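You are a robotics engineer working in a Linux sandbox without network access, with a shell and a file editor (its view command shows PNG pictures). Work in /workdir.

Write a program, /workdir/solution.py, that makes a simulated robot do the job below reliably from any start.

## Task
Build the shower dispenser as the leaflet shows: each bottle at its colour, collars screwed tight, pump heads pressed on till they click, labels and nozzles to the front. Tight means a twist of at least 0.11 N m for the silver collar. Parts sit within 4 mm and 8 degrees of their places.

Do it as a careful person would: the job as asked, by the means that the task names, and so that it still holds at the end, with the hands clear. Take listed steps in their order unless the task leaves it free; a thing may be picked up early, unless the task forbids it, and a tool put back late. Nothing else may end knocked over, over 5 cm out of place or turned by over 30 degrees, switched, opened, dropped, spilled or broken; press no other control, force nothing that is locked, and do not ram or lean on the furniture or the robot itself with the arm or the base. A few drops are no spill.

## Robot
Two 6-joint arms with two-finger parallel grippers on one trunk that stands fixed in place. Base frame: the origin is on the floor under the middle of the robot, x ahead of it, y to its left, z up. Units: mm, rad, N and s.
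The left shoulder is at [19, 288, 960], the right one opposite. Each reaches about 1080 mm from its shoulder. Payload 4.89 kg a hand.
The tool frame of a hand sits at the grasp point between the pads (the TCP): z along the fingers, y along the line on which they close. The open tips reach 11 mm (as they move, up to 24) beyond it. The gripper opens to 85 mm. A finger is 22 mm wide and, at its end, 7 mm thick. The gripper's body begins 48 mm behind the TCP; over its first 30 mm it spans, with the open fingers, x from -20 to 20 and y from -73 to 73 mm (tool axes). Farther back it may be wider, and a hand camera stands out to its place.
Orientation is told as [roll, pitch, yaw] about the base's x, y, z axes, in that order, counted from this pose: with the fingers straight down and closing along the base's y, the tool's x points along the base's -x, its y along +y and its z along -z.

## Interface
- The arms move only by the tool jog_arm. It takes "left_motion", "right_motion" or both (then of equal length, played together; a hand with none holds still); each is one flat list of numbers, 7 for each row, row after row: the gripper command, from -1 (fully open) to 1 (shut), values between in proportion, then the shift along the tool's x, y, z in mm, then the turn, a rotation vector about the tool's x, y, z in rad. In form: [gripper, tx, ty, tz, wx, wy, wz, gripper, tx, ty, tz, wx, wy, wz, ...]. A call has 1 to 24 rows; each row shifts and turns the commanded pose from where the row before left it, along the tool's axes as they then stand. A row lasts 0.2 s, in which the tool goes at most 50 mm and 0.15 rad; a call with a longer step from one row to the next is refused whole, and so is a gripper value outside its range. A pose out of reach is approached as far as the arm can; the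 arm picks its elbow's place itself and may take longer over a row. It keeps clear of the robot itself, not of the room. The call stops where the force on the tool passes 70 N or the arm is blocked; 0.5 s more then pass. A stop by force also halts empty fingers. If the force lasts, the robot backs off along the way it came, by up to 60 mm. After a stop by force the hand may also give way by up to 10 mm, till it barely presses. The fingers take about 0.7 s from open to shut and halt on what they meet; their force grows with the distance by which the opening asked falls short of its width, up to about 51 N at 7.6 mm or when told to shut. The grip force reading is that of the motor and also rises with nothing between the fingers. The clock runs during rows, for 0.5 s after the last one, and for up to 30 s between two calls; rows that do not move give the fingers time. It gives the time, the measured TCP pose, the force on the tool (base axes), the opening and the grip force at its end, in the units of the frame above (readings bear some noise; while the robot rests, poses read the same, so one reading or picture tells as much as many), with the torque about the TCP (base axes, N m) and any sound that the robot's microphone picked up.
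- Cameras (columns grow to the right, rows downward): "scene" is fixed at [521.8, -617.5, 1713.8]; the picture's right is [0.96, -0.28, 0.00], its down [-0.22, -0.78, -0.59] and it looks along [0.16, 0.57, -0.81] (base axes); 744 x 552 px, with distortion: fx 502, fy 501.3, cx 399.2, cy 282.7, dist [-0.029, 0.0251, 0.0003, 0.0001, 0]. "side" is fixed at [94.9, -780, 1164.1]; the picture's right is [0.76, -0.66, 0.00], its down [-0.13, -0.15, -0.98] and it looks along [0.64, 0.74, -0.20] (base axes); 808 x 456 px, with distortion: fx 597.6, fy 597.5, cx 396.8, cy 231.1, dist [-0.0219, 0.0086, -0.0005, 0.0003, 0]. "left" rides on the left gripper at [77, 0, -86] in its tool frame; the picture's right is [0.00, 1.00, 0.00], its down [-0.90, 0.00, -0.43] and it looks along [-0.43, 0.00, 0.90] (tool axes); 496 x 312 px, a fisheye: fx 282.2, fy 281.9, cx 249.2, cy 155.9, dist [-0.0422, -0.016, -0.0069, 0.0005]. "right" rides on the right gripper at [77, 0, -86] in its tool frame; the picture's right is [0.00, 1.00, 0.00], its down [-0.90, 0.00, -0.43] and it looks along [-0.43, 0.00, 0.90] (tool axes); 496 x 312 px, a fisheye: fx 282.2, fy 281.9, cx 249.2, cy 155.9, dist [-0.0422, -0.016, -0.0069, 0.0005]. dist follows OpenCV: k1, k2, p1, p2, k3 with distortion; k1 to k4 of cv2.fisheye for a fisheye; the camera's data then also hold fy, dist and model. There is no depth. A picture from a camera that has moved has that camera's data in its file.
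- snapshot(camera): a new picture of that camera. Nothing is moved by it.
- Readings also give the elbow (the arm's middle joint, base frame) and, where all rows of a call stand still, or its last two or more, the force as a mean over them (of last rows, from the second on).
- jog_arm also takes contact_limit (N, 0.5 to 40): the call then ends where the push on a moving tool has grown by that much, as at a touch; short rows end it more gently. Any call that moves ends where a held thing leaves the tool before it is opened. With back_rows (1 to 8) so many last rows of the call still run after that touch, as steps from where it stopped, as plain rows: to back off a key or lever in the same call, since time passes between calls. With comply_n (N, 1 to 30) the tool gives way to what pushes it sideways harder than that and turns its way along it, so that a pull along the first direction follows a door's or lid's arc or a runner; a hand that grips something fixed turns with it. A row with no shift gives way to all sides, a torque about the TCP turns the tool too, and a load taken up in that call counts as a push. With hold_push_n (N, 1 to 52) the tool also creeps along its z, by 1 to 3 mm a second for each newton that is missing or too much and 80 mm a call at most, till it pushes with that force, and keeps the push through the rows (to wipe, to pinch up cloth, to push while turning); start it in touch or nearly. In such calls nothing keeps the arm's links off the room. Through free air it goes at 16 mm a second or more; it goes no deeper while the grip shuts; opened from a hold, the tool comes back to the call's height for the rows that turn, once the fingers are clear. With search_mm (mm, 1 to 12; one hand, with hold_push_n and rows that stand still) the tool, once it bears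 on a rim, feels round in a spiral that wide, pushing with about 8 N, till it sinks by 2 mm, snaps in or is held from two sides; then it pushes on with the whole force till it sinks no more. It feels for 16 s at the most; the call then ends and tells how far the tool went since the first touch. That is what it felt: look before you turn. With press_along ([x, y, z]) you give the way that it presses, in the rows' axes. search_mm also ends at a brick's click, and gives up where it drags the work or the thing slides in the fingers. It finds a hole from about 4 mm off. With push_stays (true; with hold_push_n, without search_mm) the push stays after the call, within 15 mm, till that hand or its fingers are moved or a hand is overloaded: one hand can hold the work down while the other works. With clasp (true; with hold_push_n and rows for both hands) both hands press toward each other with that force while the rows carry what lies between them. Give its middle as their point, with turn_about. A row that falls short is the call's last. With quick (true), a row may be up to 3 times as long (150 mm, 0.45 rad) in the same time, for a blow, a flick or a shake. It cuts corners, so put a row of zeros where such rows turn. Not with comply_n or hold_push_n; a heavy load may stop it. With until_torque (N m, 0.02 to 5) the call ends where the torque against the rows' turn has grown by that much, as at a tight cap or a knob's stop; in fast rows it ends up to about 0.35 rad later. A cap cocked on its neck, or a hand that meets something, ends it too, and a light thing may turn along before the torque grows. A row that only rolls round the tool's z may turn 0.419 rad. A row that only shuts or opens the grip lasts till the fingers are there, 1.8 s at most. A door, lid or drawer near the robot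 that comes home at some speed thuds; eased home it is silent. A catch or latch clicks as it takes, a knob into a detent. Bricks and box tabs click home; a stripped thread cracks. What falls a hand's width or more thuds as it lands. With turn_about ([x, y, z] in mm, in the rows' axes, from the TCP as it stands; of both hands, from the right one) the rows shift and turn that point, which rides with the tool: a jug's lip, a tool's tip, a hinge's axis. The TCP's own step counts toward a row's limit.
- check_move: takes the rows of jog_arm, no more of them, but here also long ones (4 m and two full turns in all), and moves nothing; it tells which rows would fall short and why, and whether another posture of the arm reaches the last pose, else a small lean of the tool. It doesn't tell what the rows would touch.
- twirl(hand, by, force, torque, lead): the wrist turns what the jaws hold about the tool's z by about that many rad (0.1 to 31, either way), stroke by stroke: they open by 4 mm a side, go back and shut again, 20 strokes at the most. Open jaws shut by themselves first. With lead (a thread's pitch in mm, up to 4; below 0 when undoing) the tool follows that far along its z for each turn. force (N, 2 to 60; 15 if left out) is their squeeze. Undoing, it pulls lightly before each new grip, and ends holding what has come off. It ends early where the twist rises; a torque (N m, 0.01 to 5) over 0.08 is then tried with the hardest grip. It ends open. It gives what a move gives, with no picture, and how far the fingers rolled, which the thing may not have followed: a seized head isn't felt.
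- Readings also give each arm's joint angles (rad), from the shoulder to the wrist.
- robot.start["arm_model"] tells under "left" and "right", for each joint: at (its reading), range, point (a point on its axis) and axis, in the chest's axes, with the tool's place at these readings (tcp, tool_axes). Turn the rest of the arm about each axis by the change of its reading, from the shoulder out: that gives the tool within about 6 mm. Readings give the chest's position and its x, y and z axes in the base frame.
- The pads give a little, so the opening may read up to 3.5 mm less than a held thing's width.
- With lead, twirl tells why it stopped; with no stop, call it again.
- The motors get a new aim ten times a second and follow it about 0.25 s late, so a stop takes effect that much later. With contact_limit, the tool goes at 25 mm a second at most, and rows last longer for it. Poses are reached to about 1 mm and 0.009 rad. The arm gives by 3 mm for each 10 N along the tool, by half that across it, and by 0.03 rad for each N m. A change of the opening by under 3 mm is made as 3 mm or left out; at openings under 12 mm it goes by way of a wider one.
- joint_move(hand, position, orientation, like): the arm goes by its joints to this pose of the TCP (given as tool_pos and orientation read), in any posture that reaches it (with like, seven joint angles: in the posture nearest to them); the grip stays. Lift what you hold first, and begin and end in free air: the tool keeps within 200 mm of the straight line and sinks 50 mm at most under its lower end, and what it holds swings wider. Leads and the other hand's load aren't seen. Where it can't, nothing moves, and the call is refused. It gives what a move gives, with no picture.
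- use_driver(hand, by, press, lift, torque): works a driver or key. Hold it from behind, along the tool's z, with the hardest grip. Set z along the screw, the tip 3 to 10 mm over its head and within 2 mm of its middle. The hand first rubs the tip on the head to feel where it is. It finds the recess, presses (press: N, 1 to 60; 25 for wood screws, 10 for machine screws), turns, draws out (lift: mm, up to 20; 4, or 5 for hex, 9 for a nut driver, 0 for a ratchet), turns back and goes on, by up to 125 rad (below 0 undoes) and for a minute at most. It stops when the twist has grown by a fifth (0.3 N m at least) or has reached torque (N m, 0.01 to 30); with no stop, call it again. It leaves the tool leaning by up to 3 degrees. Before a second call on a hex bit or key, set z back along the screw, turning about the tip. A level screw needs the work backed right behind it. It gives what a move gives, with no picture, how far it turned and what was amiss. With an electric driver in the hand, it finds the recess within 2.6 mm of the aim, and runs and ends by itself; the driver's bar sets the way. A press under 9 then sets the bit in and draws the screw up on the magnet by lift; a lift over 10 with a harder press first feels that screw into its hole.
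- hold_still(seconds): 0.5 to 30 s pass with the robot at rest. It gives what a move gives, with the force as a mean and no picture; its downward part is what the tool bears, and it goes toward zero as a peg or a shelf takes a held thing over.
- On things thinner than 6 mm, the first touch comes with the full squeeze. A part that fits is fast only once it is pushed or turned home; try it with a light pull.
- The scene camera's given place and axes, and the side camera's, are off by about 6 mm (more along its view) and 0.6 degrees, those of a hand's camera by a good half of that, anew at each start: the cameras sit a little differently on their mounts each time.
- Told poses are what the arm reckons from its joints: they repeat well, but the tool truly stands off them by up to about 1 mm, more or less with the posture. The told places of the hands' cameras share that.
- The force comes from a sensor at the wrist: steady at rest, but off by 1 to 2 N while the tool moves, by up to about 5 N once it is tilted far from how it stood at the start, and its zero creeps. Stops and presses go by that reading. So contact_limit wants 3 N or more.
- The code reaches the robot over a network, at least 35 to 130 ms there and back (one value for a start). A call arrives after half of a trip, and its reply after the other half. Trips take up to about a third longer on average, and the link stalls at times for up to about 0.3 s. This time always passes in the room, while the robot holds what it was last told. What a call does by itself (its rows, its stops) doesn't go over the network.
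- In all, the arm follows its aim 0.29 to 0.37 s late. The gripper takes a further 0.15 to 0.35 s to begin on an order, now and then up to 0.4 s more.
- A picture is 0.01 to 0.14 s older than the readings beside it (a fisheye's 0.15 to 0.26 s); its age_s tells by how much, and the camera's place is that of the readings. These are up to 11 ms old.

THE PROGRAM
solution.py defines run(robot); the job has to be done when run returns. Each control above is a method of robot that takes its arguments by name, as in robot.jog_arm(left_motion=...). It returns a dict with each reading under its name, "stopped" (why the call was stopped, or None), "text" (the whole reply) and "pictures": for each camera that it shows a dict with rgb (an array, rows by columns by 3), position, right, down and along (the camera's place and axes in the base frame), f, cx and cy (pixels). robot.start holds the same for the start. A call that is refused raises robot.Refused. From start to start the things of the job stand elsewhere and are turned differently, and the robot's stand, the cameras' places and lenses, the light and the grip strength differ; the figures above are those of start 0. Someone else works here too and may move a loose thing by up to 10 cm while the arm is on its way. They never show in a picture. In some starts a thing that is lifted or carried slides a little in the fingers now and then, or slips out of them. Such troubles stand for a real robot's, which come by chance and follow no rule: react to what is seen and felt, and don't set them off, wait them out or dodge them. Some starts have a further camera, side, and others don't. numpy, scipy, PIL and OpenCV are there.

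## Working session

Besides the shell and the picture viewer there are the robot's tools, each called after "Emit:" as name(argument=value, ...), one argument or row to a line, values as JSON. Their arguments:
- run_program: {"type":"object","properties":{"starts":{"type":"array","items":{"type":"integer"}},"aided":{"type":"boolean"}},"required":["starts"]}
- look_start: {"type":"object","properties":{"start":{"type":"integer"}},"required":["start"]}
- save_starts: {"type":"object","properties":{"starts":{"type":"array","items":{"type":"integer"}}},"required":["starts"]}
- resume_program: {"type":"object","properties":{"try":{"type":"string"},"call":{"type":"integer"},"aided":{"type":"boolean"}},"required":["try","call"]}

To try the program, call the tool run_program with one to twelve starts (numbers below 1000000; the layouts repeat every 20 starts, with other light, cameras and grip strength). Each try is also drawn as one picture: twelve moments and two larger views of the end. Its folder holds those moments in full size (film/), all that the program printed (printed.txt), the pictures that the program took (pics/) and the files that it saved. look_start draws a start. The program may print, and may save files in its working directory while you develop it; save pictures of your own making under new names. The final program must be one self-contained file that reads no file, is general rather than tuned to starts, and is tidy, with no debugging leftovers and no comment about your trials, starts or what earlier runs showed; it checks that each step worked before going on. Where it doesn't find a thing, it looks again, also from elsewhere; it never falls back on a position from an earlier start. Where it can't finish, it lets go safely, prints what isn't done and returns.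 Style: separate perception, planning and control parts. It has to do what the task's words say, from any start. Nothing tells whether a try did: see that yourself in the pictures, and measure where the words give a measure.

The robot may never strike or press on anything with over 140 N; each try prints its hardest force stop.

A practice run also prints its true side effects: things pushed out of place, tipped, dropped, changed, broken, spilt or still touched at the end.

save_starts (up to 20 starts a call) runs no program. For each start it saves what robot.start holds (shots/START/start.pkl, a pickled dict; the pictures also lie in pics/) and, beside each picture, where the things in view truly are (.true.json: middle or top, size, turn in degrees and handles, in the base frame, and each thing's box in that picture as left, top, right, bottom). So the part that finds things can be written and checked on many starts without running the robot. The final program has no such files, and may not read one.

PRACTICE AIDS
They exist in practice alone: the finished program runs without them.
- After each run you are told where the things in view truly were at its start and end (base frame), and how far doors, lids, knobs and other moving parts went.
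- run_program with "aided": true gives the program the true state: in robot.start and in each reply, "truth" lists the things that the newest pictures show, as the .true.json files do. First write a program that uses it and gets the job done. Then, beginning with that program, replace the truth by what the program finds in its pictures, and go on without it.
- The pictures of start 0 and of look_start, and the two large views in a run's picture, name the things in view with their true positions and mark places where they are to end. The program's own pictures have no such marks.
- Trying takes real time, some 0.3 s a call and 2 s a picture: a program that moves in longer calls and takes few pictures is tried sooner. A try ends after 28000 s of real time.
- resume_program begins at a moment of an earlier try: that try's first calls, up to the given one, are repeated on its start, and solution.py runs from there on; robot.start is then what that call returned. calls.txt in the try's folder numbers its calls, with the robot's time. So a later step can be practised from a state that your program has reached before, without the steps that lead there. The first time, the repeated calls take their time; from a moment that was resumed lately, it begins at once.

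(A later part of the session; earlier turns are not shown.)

```bash
cd /workdir && cat src/4_control.py
```

```text
# ======================================================================================
# Control: one arm
# ======================================================================================

class Upset(Trouble):
    """A step has to be begun anew."""


class Lost(Upset):
    """The part in work is not where it was believed to be."""


class Arm:
    """Moves one arm and keeps its latest readings."""
    ROWS_PER_CALL, ROLL_RANGE = 24, 2.8

    def __init__(self, robot, side):
        self.robot, self.side = robot, side
        self.command, self.held, self.held_width, self.clicked = -1.0, None, 0.0, False
        self._read(robot.start)
        self.reach = Reach(robot.start, side)
        self.camera = Camera(robot.start["pictures"][side], self.pose)

    def _read(self, reply):
        roll_pitch_yaw = Rotation.from_euler("xyz", reply[self.side + "_orientation"])
        self.pose = frame(reply[self.side + "_tool_pos"], roll_pitch_yaw.as_rotvec()) @ FINGERS_DOWN
        self.opening = reply[self.side + "_grip_width"]
        self.force, self.moment = (np.array(reply[self.side + name]) for name in ("_wrist_force", "_moment"))
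        self.stopped = reply["stopped"]
        self.clicked |= any(sound in str(reply.get("heard")) for sound in ("snap", "click"))

    def play(self, steps, **options):
        """Runs steps of a shift and a turn in the tool's axes; tells whether they were stopped."""
        for first in range(0, len(steps), self.ROWS_PER_CALL):
            rows = [float(value) for step in steps[first:first + self.ROWS_PER_CALL] for value in (self.command, *step)]
            self._read(self.robot.jog_arm(**{self.side + "_motion": rows}, **options))
            self._check_hold()
            if self.stopped:
                return True
        return False

    def _check_hold(self):
        if self.held and (self.opening < self.held_width - 7 or "left the tool" in str(self.stopped)):
            part, self.held = self.held, None
            part.put(part.pose)
            raise Lost(f"the {part.kind.name} slipped out of the fingers")

    def _steps(self, poses):
        return [np.r_[(inverse(a) @ b)[:3, 3], turn_between(a, b)] for a, b in zip([self.pose] + poses, poses)]

    def move(self, *goals, step=40.0):
        """Goes through free air in straight lines, with a pause at each goal."""
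        poses = []
        for start, goal in zip((self.pose,) + goals, goals):
            poses += straight_way(start, goal, self.reach, step) + [goal] * 2
        if self.play(self._steps(poses + poses[-1:])):
            raise Trouble(f"the {self.side} arm was stopped on its way: {self.stopped}")

    def travel(self, goal, height, step=40.0):
        """Goes to goal, crossing at the given height at least."""
        rise, descent = at_height(self.pose, height), self.reach.pulled_in(at_height(goal, height))
        corners = [corner for corner, end in ((rise, self.pose), (descent, goal)) if end[2, 3] < height - 1]
        self.move(*corners, goal, step=step)

    def park(self):
        """Takes the hand up and out to its own side, unless it is there."""
        rest = tool_pose((440, 500 * self.reach.outward, 1150))
        if apart(self.pose, rest) > 20:
            self.travel(rest, min(self.pose[2, 3] + 160, 1060))

    def approach(self, goal, beyond=0.0):
        """Goes slowly to goal and on downward by beyond; tells whether it met something."""
        way = goal[:3, 3] - self.pose[:3, 3]
        near, end = shifted(goal, -unit(way) * min(np.linalg.norm(way), 9)), shifted(goal, -beyond * EZ)
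        poses = straight_way(self.pose, near, self.reach, 5.0) + straight_way(near, end, self.reach, 3.0)
        return self.play(self._steps(poses + [end] * 2), contact_limit=6.0)

    def back_off(self, distance):
        self.move(backed(self.pose, distance), step=25.0)

    def press(self, travel, force, after_click=0.0):
        """Presses ahead ever harder, up to the travel or the force, which a click lowers; then eases off."""
        start, unloaded, asked, gone, push = self.pose, self.force, 0.0, 0.0, 0.0
        while push < (after_click if self.clicked else force) and gone < travel and asked - gone < 42:
            if self.play([(0, 0, 2.5, 0, 0, 0)]):
                return
            asked, gone, push = asked + 2.5, (inverse(start) @ self.pose)[2, 3], (unloaded - self.force) @ start[:3, 2]
        self.play([(0, 0, gone - asked, 0, 0, 0), np.zeros(6)])

    def drag(self, goal):
        """Pulls what the fingers grip slowly over the counter, as far toward goal as it goes with ease."""
        self.play(self._steps(straight_way(self.pose, goal, self.reach, 5.0, 0.04) + [goal] * 2), contact_limit=20.0)

    @property
    def roll_left(self):
        """How far the hand can still turn clockwise."""
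        return self.reach.roll(self.pose) + self.ROLL_RANGE

    def roll(self, angle, rate=0.4, lead=0.0, **options):
        """Turns the hand clockwise, as seen from behind, going forward by lead for each turn."""
        count = int(abs(angle) / rate) + 1
        step = np.array([0, 0, lead / (2 * np.pi), 0, 0, 1]) * angle / count
        return self.play([step] * count + [np.zeros(6)] * 2, **options)

    def set_opening(self, opening):
        command = float(np.clip(1 - 2 * opening / FULLY_OPEN, -1, 1))
        if command != self.command:
            self.command = command
            self.play([np.zeros(6)])

    def release(self):
        """Lets go of the held part, which then counts as lying where it is."""
        part, self.held = self.held, None
        part.put(part.pose)
        self.set_opening(self.opening + 14)

    def look(self):
        picture = self.robot.snapshot(camera=self.side)["pictures"][self.side]
        held = self.held and (self.held.kind.solids, self.held.pose)
        return View(self.camera, picture["rgb"], self.pose, self.opening, held)


# ======================================================================================
# Control: finding, taking and placing parts
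# ======================================================================================

class Handling:
    """What either hand does with any part."""
    FREE_HEIGHT, LOOK_HEIGHT = 190.0, 230.0  # of the TCP over the counter
    # Where a part that catches is tried next: shifts across and along the line on which the fingers close.
    PROBES = ((0, 0), (1.6, 0), (-1.6, 0), (0, 1.6), (0, -1.6), *product((1.5, -1.5), repeat=2), (3.2, 0), (-3.2, 0))

    def __init__(self, robot):
        self.scene, self.arms = Scene(), [Arm(robot, side) for side in ("left", "right")]

    def other(self, arm):
        return self.arms[arm is self.arms[0]]

    def arm_for(self, point, arm):
        """The arm to work at a point: the given one, unless the point lies too far over on the other's side."""
        across = arm.reach.outward * (self.scene.between - point)[1]
        stretched = arm.reach.spare(tool_pose(point + 130 * EZ)) < 10
        return self.other(arm) if across > (0 if stretched else 110) else arm

    def go(self, arm, goal):
        """Travels over all that stands on the counter, or with a load over all in its way; the other arm makes way."""
        self.other(arm).park()
        if arm.held:
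            height = self.carrying_height(arm, goal)
            goal = at_height(goal, max(goal[2, 3], height))
        else:
            height = self.scene.counter + self.FREE_HEIGHT
        arm.travel(arm.reach.pulled_in(goal), height)

    def carrying_height(self, arm, goal):
        load = np.vstack([skin(arm.held.kind, arm.held.local), [(-12, 0, 24), (12, 0, 24)]])
        points = np.vstack([load @ tool[:3, :3].T for tool in (arm.pose, goal)])
        radius = np.linalg.norm(points[:, :2], axis=1).max() + 15 + 100 * (max(lean(arm.pose), lean(goal)) > 0.2)
        margin = 22 if arm.held.kind in BOTTLES.values() else 8  # the heavy bottles may slide down in the fingers
        return self.scene.passing_height(arm.pose[:3, 3], goal[:3, 3], radius) + margin - points[:, 2].min()

    # ---- Looking ----

    def look_from(self, arm, poses):
        views = []
        for pose in poses:
            self.go(arm, pose)
            views.append(arm.look())
        return views

    def look_round(self, arm, point, yaws=(0.0, 0.9, -0.9), height=LOOK_HEIGHT):
        """Pictures of a place from several sides."""
        if not arm.held:
            arm.set_opening(FULLY_OPEN)
        return self.look_from(arm, [viewpoint(point, self.scene.counter + height, yaw, height / 6) for yaw in yaws])

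    def find(self, arm, kind, near):
        """Looks for one more loose part of a kind: near a point, then round there and all over the work."""
        scene = self.scene
        ring = [near + offset for offset in ((-70, 0, 0), (80, 0, 0), (0, 170, 0), (0, -170, 0))]
        for centre in [near] + ring + [part.pose[:3, 3] for part in scene.boards + [scene.caddy]]:
            nearer = self.arm_for(centre, arm)
            if nearer.reach.spare(viewpoint(centre, scene.counter + self.LOOK_HEIGHT, 0)) > -100:
                for candidate in scene.sight_stray(self.look_round(nearer, centre), kind, centre, (130, 170), 2):
                    part = self.examine(nearer, kind, candidate.middle)
                    if part:
                        return part
        return None

    def examine(self, arm, kind, point):
        """Looks closely for a part of a kind at a point; adds it to the scene if it is there."""
        scene, arm = self.scene, self.arm_for(point, arm)
        top = max(scene.passing_height(point, point, 100), scene.counter + (110 if kind.width > 35 else 60))
        views = self.look_round(arm, point, (1.2, 0.0, -1.2), top + 45 - scene.counter)
        for part in scene.sight_stray(views, kind, point, (20, 20), 1):
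            scene.add(part)
            if kind in BOTTLES.values() and tilt(part.pose) < 0.02:
                self.find_label(arm, part, views)
            return part
        return None

    def find_label(self, arm, bottle, views):
        """Turns the bottle's frame so that its label is its front, looking from more sides as needed."""
        for yaw in (1.9, -1.9, 1.3, -1.3, None):
            faced = face_label(views, bottle.kind, bottle.pose, self.scene.blockers(bottle.pose, bottle))
            if faced is not None:
                bottle.put(faced, bottle.carrier)
                return
            if yaw is not None:
                views = views + self.look_round(arm, bottle.pose[:3, 3], [yaw])

    def confirm(self, view, part):
        """Corrects the pose of a part that is still about where it was; tells whether it is."""
        fit = self.scene.track(view, part)
        if fit.support > part.kind.proof.in_place:
            part.put(fit.pose, part.carrier)
        return fit.support > part.kind.proof.in_place

    def find_again(self, arm, part):
        """Finds the caddy or a board, with all that is on it, after it may have been moved."""
        before, rest, fits = part.pose, upright(0, 0, self.scene.counter), []
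        for offset in ((0, 0, 0), (-80, 0, 0), (0, 90, 0), (0, -90, 0)):
            centre = before[:3, 3] + offset
            views = self.look_round(arm, centre)
            for pose in rough_places(views, part.marks, rest, np.pi, centre, (130, 130), 3):
                part.put(pose @ upright(0, 0, 0, np.pi * (abs(wrap(heading(pose) - heading(before))) > np.pi / 2)))
                fits.append((self.scene.refit(views, part, reach=6.0), views))
            best, views = max(fits, key=lambda entry: entry[0].support)
            if best.support > part.kind.proof.anywhere:
                break
        if best.support < part.kind.proof.in_place - 0.1:
            part.put(before)
            raise Trouble(f"the {part.kind.name} was not found again")
        part.put(best.pose)
        return views

    # ---- Taking and placing ----

    def take(self, arm, part, grasp):
        """Takes a part as planned, after a close look at it."""
        part.put(grasp.pose, part.carrier)
        arm.set_opening(grasp.opening)
        self.go(arm, GraspPlanner.hover(part, part.pose @ grasp.grip))
        if not self.confirm(arm.look(), part.sign):
            self.scene.misses += [part.pose @ grasp.grip] * bool(part.marks)
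            raise Lost(f"the {part.kind.name} is not where it was")
        hover = GraspPlanner.hover(part, part.pose @ grasp.grip)
        arm.move(backed(hover, -15))
        if self.close_in(arm, part, grasp):
            arm.set_opening(0)
            if -4.5 < arm.opening - grasp.width < 2:
                slip = (inverse(arm.pose) @ part.pose @ grasp.grip)[:3, 3] * (1, 0, 1)
                part.local, part.carrier = frame(slip) @ grasp.held, arm
                arm.held, arm.held_width = part, arm.opening
                return
            arm.set_opening(grasp.opening)
        self.scene.misses.append(part.pose @ grasp.grip)
        arm.move(hover)
        raise Lost(f"the {part.kind.name} could not be taken")

    def close_in(self, arm, part, grasp):
        """Brings the open fingers round a part and centres them on it; tells whether it lies between them."""
        sign = part.sign
        for _ in range(2):
            tool = part.pose @ grasp.grip
            if arm.approach(tool) and arm.pose[2, 3] > tool[2, 3] + 2:
                return False
            fit = self.scene.track(arm.look(), sign)
            off = apart(fit.pose, sign.pose)
            if fit.edges < 30 or off < 1.6 or fit.support < sign.kind.proof.anywhere:
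                return fit.edges < 30 or off < 4.5 and fit.support > sign.kind.proof.in_place - 0.12
            sign.put(fit.pose, sign.carrier)
        return off < 4.5

    def check_grip(self, arm, view, doubted):
        """Corrects the held part's pose where the picture shows that it has slid."""
        part, (across, closing, along) = arm.held, arm.pose[:3, :3].T
        pinch = place(inverse(part.pose), place(arm.pose, 16 * EZ))
        free = freedoms([2 * across] + [3 * along] * (part.kind not in (COLLAR, HEAD)),
                        [0.08 * closing] + [0.4 * along] * (part.kind is HEAD), pinch)
        marks = {COLLAR.name: COLLAR.top, PUMP.name: PUMP.strays[0].marks}.get(part.kind.name, part.kind.marks)
        fit = fit_marks([view.unladen()], marks, part.pose, free, reach=6.0)
        slid = apart(fit.pose, part.pose)
        if doubted and fit.support > 0.5 and slid > 1.5 or fit.support > 0.65 and slid > 3 and part.kind is not PUMP:
            part.put(fit.pose, arm)
        elif fit.support > 0.6 and part.kind is HEAD:
            part.put(part.pose @ upright(0, 0, 0, wrap(heading(fit.pose) - heading(part.pose))), arm)

    @staticmethod
    def holding_at(arm, pose):
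        """The tool pose that brings the held part to a pose."""
        return pose @ inverse(arm.held.local)

    def lower_into(self, arm, pose, slack):
        """Lowers the held part till it rests, probing round where it catches; tells whether it came to the pose."""
        aimed, height = self.holding_at(arm, pose), arm.pose[2, 3]
        for offset in self.PROBES:
            tool = shifted(aimed, place(upright(0, 0, 0, heading(aimed)), (*offset, 0)))
            arm.move(*[at_height(arm.pose, height)] * any(offset), at_height(tool, height))
            touched = arm.approach(tool, beyond=8.0)
            above, height = arm.pose[2, 3] - tool[2, 3], arm.pose[2, 3] + 3
            if not touched or not slack < above < slack + 24:
                return touched and above <= slack
        return False

    @staticmethod
    def let_go(arm):
        """Releases the held part and draws the fingers back till they are clear of it."""
        part = arm.held
        arm.release()
        arm.back_off(35 - place(inverse(arm.pose), skin(part.kind, part.pose))[:, 2].min())

    def set_down(self, arm, pose):
        """Sets the held part down on a free place."""
        tool = self.holding_at(arm, pose)
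        self.go(arm, shifted(tool, 20 * EZ))
        if arm.pose[2, 3] > tool[2, 3] + 40 and arm.held.kind is not PUMP:
            arm.move(shifted(tool, 30 * EZ), step=25.0)
        arm.approach(tool, beyond=8.0)
        arm.back_off(1.5)
        self.let_go(arm)
```

```bash
cd /workdir && cat src/5_job.py
```

```text
# ======================================================================================
# The job, in the leaflet's order
# ======================================================================================

# How a part goes in. landing: where it first rests, in the caddy's frame. below: the parts at which
# it is aimed. peek: the shift from which those can be seen past it. slack: how much higher it may
# come to rest. finish: what is done with it from there on.
Fitting = namedtuple("Fitting", "kind landing below peek slack finish")


class Job(Handling):
    """Builds the dispenser: one arm sets in the bottles and the plate, the other the rest."""
    ATTEMPTS = 12
    SEATED, TIGHT = 0.11, 0.185  # N m: at which a collar is felt to seat, and to which it is tightened
    GRIP_PRESS, TIP_PRESS = 21.0, 54.0  # N: the most with which a head is pressed in the grip, and by the finger tips
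    LEVEL_PRESS = 21.0  # N: with which a head that has clicked is set level

    def __init__(self, robot):
        super().__init__(robot)
        self.bottle_arm = self.pump_arm = self.bottle_board = self.pump_board = None
        self.work_place, self.taken_from, self.room_made = None, None, False
        self.survey_views, self.colours, self.stacks = [], [], {pocket: [] for pocket in range(3)}

    def steps(self):
        return [("surveying the counter", self.survey), ("setting out the caddy", self.set_out_caddy),
                ("the bottles", self.fit_bottles), ("the lock plate", self.fit_plate), ("the pumps", self.fit_pumps),
                ("the collars", self.fit_collars), ("the pump heads", self.fit_heads)]

    def finish(self):
        """Sets down what is still held and takes both hands away."""
        for arm in self.arms:
            if arm.held:
                self.set_down(arm, self.taken_from)
            arm.park()

    # ---- Survey ----

    def survey(self):
        """Finds the boards, calibrates the hand cameras and shares the work out between the arms."""
        scene = self.scene
        views = {arm: self.survey_side(arm) for arm in self.arms}
        between = scene.between
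        scene.counter = between[2]
        scene.counter = np.mean([self.calibrate_camera(arm, views[arm], between) for arm in self.arms])
        for arm, board in zip(self.arms, scene.boards):
            board.put(at_height(board.pose, scene.counter))
            board.put(scene.refit(views[arm], board, reach=9.0).pose)
        bottles = [sum(len(scene.sight_upright(views[arm], kind, board.pose[:3, 3], 1)) for kind in BOTTLES.values())
                   for arm, board in zip(self.arms, scene.boards)]
        order = 1 if bottles[0] >= bottles[1] else -1
        self.bottle_arm, self.pump_arm = self.arms[::order]
        self.bottle_board, self.pump_board = scene.boards[::order]
        self.bottle_board.kind, self.pump_board.kind = BOTTLE_BOARD, PUMP_BOARD
        scene.parts += [Part(PUMP, upright(x, HOLDER_ROW, PUMP_IN_HOLDER), self.pump_board) for x in BOARD_COLUMNS]
        scene.caddy = Part(CADDY, upright(*between[:2], scene.counter))
        self.survey_views = sum(views.values(), [])

    def survey_side(self, arm):
        """Looks over the arm's side of the counter till it finds the board there; gives the views."""
        views, side = [], arm.reach.outward
        for x, y in ((560, 330), (560, 170), (680, 300), (440, 300), (560, 520)):
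            arm.travel(arm.reach.pulled_in(tool_pose((x, side * y, 1130))), 1100)
            views.append(arm.look())
            board = None if len(views) < 2 else find_board(views, (650, side * 330), (220, 260), range(760, 940, 25))
            if board is not None:
                self.scene.boards.append(Part(BOARD, board))
                arm.park()
                return views
        raise Trouble(f"no board was found on the {arm.side}")

    def calibrate_camera(self, arm, views, between):
        """Adds pictures of the bare counter from several sides to views; gives the counter's height."""
        stances = ((212, 0, 0, 0), (190, 1.5, 0, 0), (190, 0, 90, 0.6), (190, -1.5, 0, 0))
        for offset in ((-20, 0, 0), (-60, 0, 0)):
            spot = arm.reach.pulled_in(tool_pose(between + offset + 215 * EZ))[:3, 3]
            views += self.look_from(arm, [viewpoint(spot, between[2] + height, yaw, back, pitch)
                                          for height, yaw, back, pitch in stances])
            counter = calibrate(views, spot, between[2])
            if counter is not None:
                return counter
        raise Trouble(f"the {arm.side} camera could not be calibrated")

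    # ---- The caddy ----

    def set_out_caddy(self):
        """Stands the caddy between the boards with its tags toward the robot, and reads them."""
        scene, caddy, views = self.scene, self.scene.caddy, self.survey_views
        work_place = self.work_place = plan_work_place(scene, self.bottle_arm.reach, self.pump_arm.reach)
        guesses = rough_places(views, CADDY.marks, upright(0, 0, scene.counter), np.pi, scene.between, (160, 200), 3)
        fit = max((fit_marks(views, CADDY.marks, guess, reach=6.0) for guess in guesses), key=lambda fit: fit.support)
        arm = max(self.arms, key=lambda arm: arm.reach.spare(tool_pose(fit.pose[:3, 3])))
        scene.parts.append(caddy)
        if fit.support > CADDY.proof.anywhere:
            caddy.put(fit.pose)
        else:
            views = self.find_again(arm, caddy)
        for _ in range(self.ATTEMPTS):
            self.colours = self.face_tags(views)
            handy = apart(caddy.pose, work_place) < 15 and abs(wrap(heading(caddy.pose) - heading(work_place))) < 0.12
            if handy and self.colours:
                return
            try:
                arm = self.move_caddy(arm, work_place)
                views = self.look_from(arm, [viewpoint(work_place[:3, 3], scene.counter + 170, 0, 60, 0.3)])
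                if not self.confirm(views[0], caddy):
                    raise Lost("the caddy is not where it was put")
            except Upset as upset:
                print(f"Looking again: {upset}.")
                views = self.find_again(arm, caddy)
        raise Trouble("the caddy could not be set out with its tags in view")

    def face_tags(self, views):
        """Makes the caddy's front the side with the tags, or else the side that is turned away."""
        caddy = self.scene.caddy
        for side in sorted((caddy.pose @ upright(0, 0, 0, turn) for turn in (0, np.pi)), key=lambda pose: -pose[0, 1]):
            caddy.put(side)
            colours = read_tags(views, side)
            if colours:
                return colours
        return None

    def move_caddy(self, arm, goal):
        """Carries the caddy low to the goal, where there is room to turn it; gives the arm that did."""
        caddy = self.scene.caddy
        grasp = GraspPlanner(self.scene, arm.reach, caddy, goal).plan()
        if grasp is None:
            arm = self.other(arm)
            grasp = self.plan_grasp(arm, caddy, goal)
        self.taken_from = caddy.pose
        self.take(arm, caddy, grasp)
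        tool = self.holding_at(arm, goal)
        height = tool[2, 3] + 35
        arm.travel(at_height(shifted(arm.pose, (tool - arm.pose)[:3, 3]), height), height, step=25.0)
        arm.move(at_height(tool, height))
        arm.approach(tool, beyond=8.0)
        self.let_go(arm)
        caddy.put(at_height(levelled(caddy.pose), self.scene.counter))
        return arm

    def slide_caddy(self, goal):
        """Slides the caddy to a goal with all that is in it; a bottle in it serves as the handle."""
        caddy = self.scene.caddy
        bottles = [stack[0] for stack in self.stacks.values() if stack and stack[-1].kind is not HEAD]
        handle = min(bottles, key=lambda bottle: apart(bottle.pose, caddy.pose), default=caddy)
        width, height = handle.kind.width, POCKET_FLOOR + SHOULDER - 11 if bottles else CADDY.hold
        along = place(inverse(caddy.pose), handle.pose[:3, 3])[0]
        grips = [tool_pose((along, 0, height + tip_reach(width)), turn) for turn in (0, np.pi)]
        arm, grip = max(product(self.arms, grips),
                        key=lambda option: min(option[0].reach.ease(pose @ option[1]) for pose in (caddy.pose, goal)))
        arm.set_opening(width + 18)
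        self.go(arm, backed(caddy.pose @ grip, 80))
        if self.confirm(arm.look(), caddy) and not arm.approach(caddy.pose @ grip):
            arm.set_opening(0)
            arm.drag(goal @ grip)
            caddy.put(at_height(levelled(arm.pose @ inverse(grip)), self.scene.counter))
            arm.set_opening(width + 18)
        arm.back_off(80)
        self.find_again(arm, caddy)

    def make_room(self, points):
        """Slides the caddy away from a part that has fallen beside it; False if that would gain nothing."""
        goal = plan_room(self.scene, points)
        if goal is not None:
            print("Sliding the caddy aside to make room.")
            self.slide_caddy(goal)
            self.room_made = True
        return goal is not None

    def out_of_reach(self, arm, fitting):
        """Tells whether the caddy has strayed so far that the arm can't bring a part in over its landing."""
        caddy = self.scene.caddy.pose
        over = caddy @ tool_pose((fitting.landing[0, 3], 0, 150 + max(fitting.kind.hold, 35)))
        return apart(caddy, self.work_place) > 15 and arm.reach.spare(over) < 4

    # ---- Building a part in ----

    @staticmethod
    def seat(pocket, height):
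        """A pose in the caddy's frame."""
        return upright((pocket - 1) * PITCH, 0, POCKET_FLOOR + height)

    def plan_grasp(self, arm, part, goal):
        grasp = GraspPlanner(self.scene, arm.reach, part, goal).plan()
        if grasp is None:
            raise Trouble(f"the {part.kind.name} or its place can't be got at")
        return grasp

    def effort(self, arm, part, landing):
        caddy = self.scene.caddy.pose
        grasp = GraspPlanner(self.scene, arm.reach, part, caddy @ landing).direct()
        return (100 if grasp is None else grasp.cost) + 0.05 * apart(part.pose, caddy)

    def choose(self, arm, fitting):
        """The loose part of the kind that is the handiest; it is looked for if none is known."""
        board = self.bottle_board if arm is self.bottle_arm else self.pump_board
        front = place(self.work_place, [(x, -45, 20) for x in (-PITCH, PITCH)])  # where it may lean on the caddy
        if not (self.scene.loose(fitting.kind) or self.find(arm, fitting.kind, board.pose[:3, 3])
                or self.make_room(front) and self.find(arm, fitting.kind, self.work_place[:3, 3])):
            raise Trouble(f"no {fitting.kind.name} was found")
        return min(self.scene.loose(fitting.kind), key=lambda part: self.effort(arm, part, fitting.landing))

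    def build_in(self, own_arm, fitting):
        """Brings a loose part to its landing and finishes it there; starts anew after an upset."""
        part = None
        for _ in range(self.ATTEMPTS):
            part = part or self.choose(own_arm, fitting)
            arm = self.arm_for(part.middle, own_arm)
            try:
                if part.carrier is self.scene.caddy or self.bring(arm, part, fitting):
                    fitting.finish(arm, part, fitting)
                    return part
                part = self.look_afresh(arm, part)
            except Upset as upset:
                print(f"Starting anew: {upset}.")
                part = self.recover(arm, part, fitting, isinstance(upset, Lost))
        raise Trouble(f"a {fitting.kind.name} could not be built in")

    def prepare(self, arm, part, fitting):
        """Plans a part's grasp, with the caddy slid into reach; None if the caddy had to be slid away from the part."""
        caddy, points = self.scene.caddy, skin(part.kind, part.pose)
        far = self.out_of_reach(arm, fitting)
        in_the_way = far and (self.room_made or gap_to(CADDY.solids, self.work_place, points).min() < 10)
        if far and not in_the_way:
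            print("Sliding the caddy into reach.")
            self.slide_caddy(self.work_place)
        planner = GraspPlanner(self.scene, arm.reach, part, None if in_the_way else caddy.pose @ fitting.landing)
        grasp = planner.plan()
        cramped = grasp is None or planner.clearance(grasp.pose @ grasp.grip, grasp.opening) < 0
        if (cramped or self.scene.missed(part) > 1) and self.make_room(points):
            return None
        if grasp is None:
            raise Trouble(f"the {part.kind.name} or its place can't be got at")
        return grasp

    def bring(self, arm, part, fitting):
        """Takes a part to its landing and keeps hold of it; False if it has only been moved or freed for that."""
        caddy, grasp, self.taken_from = self.scene.caddy, self.prepare(arm, part, fitting), part.pose
        if grasp is None:
            return False
        self.take(arm, part, grasp)
        self.room_made = False
        if grasp.stopover is not None:
            print(f"Setting the {part.kind.name} down to take it anew.")
            self.set_down(arm, grasp.stopover)
            return False
        for attempt in range(3):
            if self.lower_into(arm, self.aim(arm, fitting, attempt > 0), fitting.slack):
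                return True
            print(f"The {part.kind.name} did not go home.")
            arm.move(at_height(arm.pose, self.carrying_height(arm, arm.pose)), step=20.0)
            self.find_again(arm, caddy)
        raise Upset(f"the {part.kind.name} would not go home")

    def aim(self, arm, fitting, doubted):
        """Brings the held part near its landing and looks; gives where the landing lies on the parts below."""
        caddy, landing = self.scene.caddy, fitting.landing
        for looks_left in (2, 1, 0):
            over = self.holding_at(arm, caddy.pose @ landing)
            over = at_height(over, self.carrying_height(arm, over))
            self.go(arm, shifted(over, caddy.pose[:3, :3] @ fitting.peek))
            view = arm.look()
            if self.confirm(view, caddy) and self.refine(view, fitting.below) or not looks_left:
                break
            self.find_again(arm, caddy)
        if self.out_of_reach(arm, fitting):
            raise Upset("the caddy has been moved out of reach")
        self.check_grip(arm, view, doubted)
        centre = np.mean([part.local[:3, 3] for part in fitting.below] or [landing[:3, 3]], axis=0)
        return caddy.pose @ shifted(landing, (centre - landing[:3, 3]) * (1, 1, 0))

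    def refine(self, view, parts):
        """Corrects the places of built-in parts by their tops; tells whether those in view were there."""
        play = freedoms([1.5 * EX, 1.5 * EY])
        fits = [self.scene.refit([view], part, part.kind.top, play, reach=2.5) for part in parts]
        for part, fit in zip(parts, fits):
            if fit.support > 0.5:
                part.put(fit.pose, self.scene.caddy)
        return max((fit.support for fit in fits if fit.edges), default=1) > 0.5

    def leave(self, arm, part, seat):
        """Lets go of a part that is now one with the caddy."""
        if arm.held:
            self.let_go(arm)
        part.local, part.carrier, part.marks = seat, self.scene.caddy, part.kind.marks

    def inspect(self, arm, part):
        """Looks, from more sides if need be, whether a part is at its place in the caddy; gives the views if so."""
        scene, views = self.scene, []
        side = heading(scene.caddy.pose) if part.kind is HEAD else 0.0
        for turn in (0.0, 0.8, -0.8):
            views += self.look_from(arm, [viewpoint(part.pose[:3, 3], scene.counter + 200, side + turn, 0)])
            if not self.confirm(views[-1], scene.caddy) or turn < 0:
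                views = self.find_again(arm, scene.caddy) + views[-1:]
            pose = scene.sight_seated(views, part)
            if pose is not None:
                part.put(pose, scene.caddy)
                return views
        return None

    def verify(self, arm, part):
        """Makes sure that a part has stayed at its place in the caddy; gives the views that show it."""
        views = self.inspect(arm, part)
        if not views:
            part.put(part.pose)
            raise Lost(f"the {part.kind.name} is not at its seat")
        return views

    # ---- Recovering ----

    def recover(self, arm, part, fitting, lost):
        """Frees the hand and gives the part as it now lies; None if it is not to be found."""
        scene = self.scene
        if arm.held:
            self.set_down(arm, self.taken_from)
            if part.kind is not PUMP or tilt(self.taken_from) > 0.02:
                return self.look_afresh(arm, part)
            part.put(self.taken_from, self.pump_board)
        elif lost and not (self.on_board(arm, part) if part.carrier else self.has_landed(arm, part, fitting.landing)):
            scene.parts.remove(part)
            return self.find(arm, part.kind, part.middle)
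        return part

    def look_afresh(self, arm, part):
        self.scene.parts.remove(part)
        return self.examine(arm, part.kind, part.middle) or self.find(arm, part.kind, part.middle)

    def on_board(self, arm, part):
        """Finds a part's board again; tells whether the part is worth another try at its place there."""
        before = part.pose
        self.find_again(arm, part.carrier)
        return apart(before, part.pose) > 5 or not part.marks and self.scene.missed(part) < 2

    def has_landed(self, arm, part, landing):
        """Tells whether a part that was lost near its landing has dropped on to it."""
        lost_at = part.pose
        if apart(lost_at, self.scene.caddy.pose @ landing) < 45:
            self.leave(arm, part, landing)
            if self.inspect(arm, part):
                if part.kind is COLLAR:
                    part.put(part.pose)
                    part.marks = COLLAR.top
                return True
        part.put(lost_at)
        return False

    # ---- Bottles and plate ----

    def fit_bottles(self):
        """Stands each bottle in the pocket with its colour, the handiest first."""
        def ease_of(pocket):
            bottles = scene.loose(waiting[pocket].kind)
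            return -min((self.effort(arm, bottle, waiting[pocket].landing) for bottle in bottles), default=0)

        arm, scene, centre = self.bottle_arm, self.scene, self.bottle_board.pose[:3, 3]
        views = self.look_round(arm, place(self.bottle_board.pose, 20 * EY))
        scene.parts = [part for part in scene.parts if part.kind not in BOTTLES.values()]
        bottles = [part for kind in BOTTLES.values() for part in scene.sight_upright(views, kind, centre, 1)]
        scene.sight_upright(views, PLATE, centre, 1)
        for bottle in bottles:
            self.find_label(arm, bottle, views)
        waiting = {pocket: Fitting(BOTTLES[colour], self.seat(pocket, 0), [], (0, 0, 0), 24, self.finish_bottle)
                   for pocket, colour in enumerate(self.colours)}
        while waiting:
            pocket = max(waiting, key=ease_of)
            self.stacks[pocket].append(self.build_in(arm, waiting.pop(pocket)))

    def finish_bottle(self, arm, bottle, fitting):
        self.leave(arm, bottle, fitting.landing)
        views, front = self.verify(arm, bottle), bottle.pose
        self.find_label(arm, bottle, views)
        if abs(wrap(heading(bottle.pose) - heading(front))) > 0.1:
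            bottle.put(bottle.pose)
            raise Upset(f"the label of the {bottle.kind.name} is not at the front")
        bottle.put(front, self.scene.caddy)

    def fit_plate(self):
        bottles = [stack[0] for stack in self.stacks.values()]
        peek = (0, np.clip(self.scene.between[0] + 32 - self.scene.caddy.pose[0, 3], 70, 100), 10)
        self.build_in(self.bottle_arm, Fitting(PLATE, self.seat(1, SHOULDER), bottles, peek, 6, self.finish_plate))

    def finish_plate(self, arm, plate, fitting):
        self.leave(arm, plate, fitting.landing)
        self.verify(arm, plate)
        plate.local = fitting.landing

    # ---- Pumps, collars and heads ----

    def top_each_bottle(self, kind, height, peek, slack, finish):
        """Builds a part in on each bottle, the farthest first, which leaves the hand most room."""
        for pocket in sorted(self.stacks, key=lambda pocket: -apart(self.stacks[pocket][0].pose, self.pump_board.pose)):
            stack = self.stacks[pocket]
            fitting = Fitting(kind, self.seat(pocket, height), stack[-1:], peek, slack, finish)
            stack.append(self.build_in(self.pump_arm, fitting))

    def fit_pumps(self):
        centre = self.pump_board.pose[:3, 3]
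        views = self.look_round(self.pump_arm, centre)
        self.confirm(views[0], self.pump_board)
        for kind in (COLLAR, HEAD):
            self.scene.sight_upright(views, kind, centre, 3)
        self.top_each_bottle(PUMP, NECK_TOP - PUMP_FLANGE, (0, 0, 0), 10, self.finish_pump)

    def finish_pump(self, arm, pump, fitting):
        self.leave(arm, pump, centred_on(fitting.landing, fitting.below[0].local))
        self.verify(arm, pump)

    def fit_collars(self):
        self.top_each_bottle(COLLAR, COLLAR_SEAT + COLLAR_TRAVEL, (0, 15, 18), 5, self.finish_collar)

    def finish_collar(self, arm, collar, fitting):
        pump = fitting.below[0]
        self.screw_tight(arm, pump.pose)
        self.leave(arm, collar, centred_on(shifted(fitting.landing, -COLLAR_TRAVEL * EZ), pump.local))

    def screw_tight(self, arm, axis):
        """Screws the held collar down stroke by stroke, slowly near its seat, and tightens it."""
        turned, unloaded = 0.0, arm.moment[2]
        while turned < THREAD_ANGLE + 9:
            free_run = THREAD_ANGLE - 0.6 - turned
            fast = free_run > 0.1
            if arm.roll_left < (0.5 if fast else 1.7) or apart(arm.pose, axis) > 2.2:
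                unloaded = self.regrip(arm, axis)
            before = arm.roll_left
            seated = arm.roll(min(before, free_run if fast else 1.2), 0.3 if fast else 0.06, THREAD_LEAD,
                              until_torque=self.SEATED)
            tight = seated and self.tighten(arm, unloaded)
            turned += before - arm.roll_left
            if tight and turned < THREAD_ANGLE - 4:
                raise Trouble("a collar jammed before it was down")
            if tight:
                return
        raise Trouble("a collar did not get tight")

    def tighten(self, arm, unloaded):
        """Turns on in small steps; tells whether the twist then grew to tight."""
        twists = [0.0]
        while arm.roll_left > 0 and len(twists) < 24:
            arm.roll(0.025)
            twists.append(arm.moment[2] - unloaded)
            if np.mean(twists[-2:]) > self.TIGHT or twists[-1] > 1.3 * self.TIGHT:
                return True
        return False

    @staticmethod
    def regrip(arm, axis):
        """Opens a little, winds the wrist back over the axis and takes hold again; gives the unloaded twist."""
        part, arm.held = arm.held, None
        arm.set_opening(part.kind.width + 10)
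        unloaded = arm.moment[2]
        arm.roll(arm.roll_left - 2 * arm.ROLL_RANGE)
        if apart(arm.pose, axis) > 1.2:
            arm.move(centred_on(arm.pose, axis))
        unloaded = (unloaded + arm.moment[2]) / 2
        arm.set_opening(0)
        arm.held = part
        return unloaded

    def fit_heads(self):
        self.top_each_bottle(HEAD, HEAD_SEAT + HEAD_TRAVEL, (0, 15, 18), 1.6, self.finish_head)

    def finish_head(self, arm, head, fitting):
        """Presses a head on: in the grip as far as that holds, then with the finger tips, which also sets it level."""
        arm.clicked = False
        if arm.held:
            arm.press(HEAD_TRAVEL + 2, self.GRIP_PRESS)
        self.leave(arm, head, centred_on(shifted(fitting.landing, -HEAD_TRAVEL * EZ), fitting.below[0].local))
        if not (self.press_from_above(arm, head) or self.verify(arm, head) and self.press_from_above(arm, head)):
            raise Trouble("a pump head did not click home")
        self.true_up(arm, head)

    def press_from_above(self, arm, head):
        """Presses on a head's top with the shut fingers; tells whether it clicked or is right down."""
        home = head.pose @ tool_pose((0, 0, HEAD_HEIGHT + tip_reach(0)), np.pi / 2)
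        self.go(arm, backed(home, HEAD_TRAVEL + 14))
        arm.set_opening(0)
        touched = arm.approach(home, beyond=3.0)
        if touched and arm.pose[2, 3] < home[2, 3] + HEAD_TRAVEL + 2:
            arm.press(HEAD_TRAVEL + 2, self.TIP_PRESS, self.LEVEL_PRESS)
        above = arm.pose[2, 3] - home[2, 3]
        arm.move(backed(home, HEAD_TRAVEL + 14), step=20.0)
        if above > HEAD_TRAVEL + 2 and not arm.clicked:
            head.put(shifted(head.pose, above * EZ))
            raise Upset("the pump head sits on the edge of the stem")
        return arm.clicked or touched and abs(above) < 1.8

    def true_up(self, arm, head):
        """Looks where a seated head's nozzle points, and turns it to the front if it is off."""
        for _ in range(4):
            if not self.inspect(arm, head):
                raise Trouble("a pump head can't be made out on its pump")
            if abs(heading(head.local)) < 0.07:
                return
            print("Turning a nozzle to the front.")
            height = HEAD.hold + tip_reach(HEAD.width)
            grips = [head.pose @ tool_pose((0, 0, height), side * np.pi / 2) for side in (1, -1)]
            tool = min(grips, key=lambda tool: abs(arm.reach.roll(tool) - heading(head.local) / 2))
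            arm.set_opening(HEAD.width + 14)
            self.go(arm, backed(tool, 35))
            arm.approach(tool)
            arm.set_opening(0)
            arm.roll(heading(head.local), 0.1, until_torque=0.25)
            arm.set_opening(HEAD.width + 14)
            arm.back_off(45)
            head.local = upright(*head.local[:3, 3])
            self.press_from_above(arm, head)
        raise Trouble("a nozzle could not be turned to the front")


def run(robot):
    """Does the job's steps in order, says which are left if one fails, and takes the hands clear."""
    job = Job(robot)
    steps = job.steps()
    try:
        while steps:
            steps[0][1]()
            steps.pop(0)
        print("The dispenser is built.")
    except (Trouble, robot.Refused) as trouble:
        print(f"Stopped: {trouble}. Not done: {', '.join(name for name, _ in steps)}.")
    try:
        job.finish()
    except (Trouble, robot.Refused) as trouble:
        print(f"The hands could not be taken clear: {trouble}.")
```

```bash
cd /workdir && cat dev/harness.py; ls runs/032_start200 | head -20; ls runs/032_start200 | wc -l; wc runs/032_start200/log.txt
```

```text
# ---------------- dev harness ----------------
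import pickle, traceback, time as _time
np.set_printoptions(precision=1, suppress=True, linewidth=200)
_LOG = open('log.txt', 'w'); _S = {'n': 0, 'truth': None, 't': 0}
def _log(*a): print(f"{_S['t']:.0f}s", *a, file=_LOG, flush=True)
_print = print
def print(*a, **k):
    _print(*a, **k)
    if 'file' not in k: _log('PRINT', *a)
def _true(kind, pose):
    key = {'pump': 'white pump', 'pump head': 'head', 'lock plate': 'plate', 'board': 'board'}.get(kind.name, kind.name.split()[0])
    best = None
    for x in _S['truth'] or []:
        if key in x['name'] and 'size' in x and (key == 'board' or 'board' not in x['name']):
            a = np.radians(x['yaw']); c = np.array(x['centre'])
            if key == 'head': c = c + 11.5 * np.array([-np.sin(a), np.cos(a), 0])
            c[2] = x['foot_top_z'][0]; d = pose[:3, 3] - c
            if tilt(pose) > .5 or x['tilt'] > 30: d = middle(kind, pose) - x['centre']
            per = kind.period or 1e-9
            if best is None or np.linalg.norm(d) < np.linalg.norm(best[:3]): best = np.r_[d, np.degrees((heading(pose) - a + per / 2) % per - per / 2), x['tilt']]
    return '' if best is None else f'err {best}'
def _wrap(cls, name, after):
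    f = getattr(cls, name)
    def g(*a, **k):
        try: r = f(*a, **k)
        except Exception as e:
            if name in ('take', 'bring', 'inspect', 'screw_tight'): _log(name, 'RAISED', repr(e)[:150])
            raise
        try: after(r, *a, **k)
        except Exception: _log('logerr', traceback.format_exc())
        return r
    setattr(cls, name, g)
def _read(r, arm, reply):
    _S['t'] = reply['t']
    if reply.get('heard'): _log('heard', reply['heard'])
    if reply['stopped'] and 'changed by as much' not in str(reply['stopped']): _log('stopped', str(reply['stopped'])[:140])
_wrap(Arm, '_read', _read)
def _look(v, arm):
    _S['n'] += 1
    tag = '-'.join([f.name for f in traceback.extract_stack() if f.name in ('survey', 'set_out_caddy', 'find', 'find_again', 'find_label', 'take', 'close_in', 'aim', 'inspect', 'fit_bottles', 'fit_plate', 'fit_pumps', 'fit_collars', 'fit_heads', 'examine', 'true_up', 'slide_caddy')])
    job = _S['job']
    pickle.dump(dict(rgb=v.raw, tool=v.tool, w=v.opening, side=arm.side, truth=_S['truth'], cam=arm.camera.__dict__.copy(), counter=job.scene.counter, t=_S['t'],
                     held=arm.held and (arm.held.kind.name, arm.held.pose), boards=[b.pose for b in job.scene.boards],
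                     parts=[(p.kind.name, p.pose, type(p.carrier).__name__) for p in job.scene.parts]), open(f"{_S['n']:03d}_{tag}.pkl", 'wb'))
_wrap(Arm, 'look', _look)
_wrap(Job, '__init__', lambda r, job, robot: _S.update(job=job))
_wrap(Scene, 'refit', lambda f, job, views, part, marks=None, *a, **k: _log(f"#{_S['n']} refit {part.kind.name}{' top' if marks else ''} sup {f.support:.2f} n{f.edges} d", (f.pose - part.pose)[:3, 3], f'{np.degrees(wrap(heading(f.pose) - heading(part.pose))):.1f}', _true(part.kind, f.pose)))
for _n in ('sight_upright', 'sight_stray'): _wrap(Scene, _n, lambda r, job, views, kind, *a, **k: _log(f"#{_S['n']} sight {kind.name}", [f'{p.pose[:3, 3]} {np.degrees(heading(p.pose)):.0f} t{np.degrees(tilt(p.pose)):.0f} ' + _true(kind, p.pose) for p in r]))
_wrap(Handling, 'take', lambda r, job, arm, part, *a: _log(f'took {part.kind.name} w {arm.opening} yaw {np.degrees(heading(arm.pose)):.0f} lean {np.degrees(lean(arm.pose)):.0f} cost {a[0].cost:.0f} at', arm.pose[:3, 3]))
_cg = Handling.check_grip
def _check_grip(job, arm, view, doubted):
    before = arm.held.pose; _cg(job, arm, view, doubted); R = arm.pose[:3, :3]; after = arm.held.pose
    _log(f"#{_S['n']} grip {arm.held.kind.name} w {arm.opening} sup 1 d", (after - before)[:3, 3] @ R, np.degrees(before[:3, :3] @ turn_between(before, after) @ R), 'after', _true(arm.held.kind, after))
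Handling.check_grip = _check_grip
_wrap(Handling, 'lower_into', lambda r, job, arm, pose, slack: _log('lowered', arm.held.kind.name, r, 'off', (arm.held.pose - pose)[:3, 3], 'F', arm.force))
_wrap(Arm, 'approach', lambda r, arm, goal, **k: r and arm.pose[2, 3] - goal[2, 3] > 4 and _log('FEEL caught at', (arm.pose - goal)[:3, 3], arm.force))
_wrap(Scene, 'sight_seated', lambda r, sc, views, part: _log(f"#{_S['n']} seated {part.kind.name}", 'NOT' if r is None else _true(part.kind, r)))
_wrap(Arm, 'roll', lambda r, arm, angle, *a, **k: angle > 0 and _log(f'roll {angle:.2f} -> {arm.reach.roll(arm.pose):.2f} z {arm.pose[2, 3]} F', arm.force, f'M {arm.moment[2]:.3f}', r))
_wrap(Arm, 'press', lambda r, arm, t, f, *a: _log('pressed', f, arm.clicked, arm.pose[2, 3], arm.force))
_wrap(Job, 'survey', lambda r, job: _log('counter', job.scene.counter, [_true(BOARD, b.pose) for b in job.scene.boards]))
_wrap(Job, 'face_tags', lambda r, job, v: _log('tags', r, job.scene.caddy.pose[:3, 3], np.degrees(heading(job.scene.caddy.pose)).round()))
_ch = Arm._check_hold
def _check_hold(arm):
    part = arm.held
    try: _ch(arm)
    except Lost:
        _log('SLIP', part.kind.name, 'at', part.pose[:3, 3], 'from', _S['job'].taken_from[:3, 3], 'caddy', _S['job'].scene.caddy.pose[:3, 3]); raise
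Arm._check_hold = _check_hold
_run = run
class _Spy:
    def __init__(s, robot): s._r = robot
    def __getattr__(s, k): return getattr(s._r, k)
    def snapshot(s, **k):
        reply = s._r.snapshot(**k); t = reply.get('truth')
        if t is not None: _S['truth'] = t['things'] if isinstance(t, dict) else t
        return reply
def run(robot):
    t0 = _time.time()
    try: _run(_Spy(robot))
    except Exception: _print(traceback.format_exc()[-900:]); _log(traceback.format_exc())
    _print(f"t {_S['t']:.0f} pics {_S['n']} real {_time.time() - t0:.0f}")
001_survey.pkl
002_survey.pkl
003_survey.pkl
004_survey.pkl
005_survey.pkl
006_survey.pkl
007_survey.pkl
008_survey.pkl
009_survey.pkl
010_survey.pkl
011_survey.pkl
012_survey.pkl
013_set_out_caddy-take.pkl
014_set_out_caddy-take-close_in.pkl
015_set_out_caddy.pkl
016_fit_bottles.pkl
017_fit_bottles.pkl
018_fit_bottles.pkl
019_fit_bottles-take.pkl
020_fit_bottles-take-close_in.pkl
221
  705 10621 48975 runs/032_start200/log.txt
```

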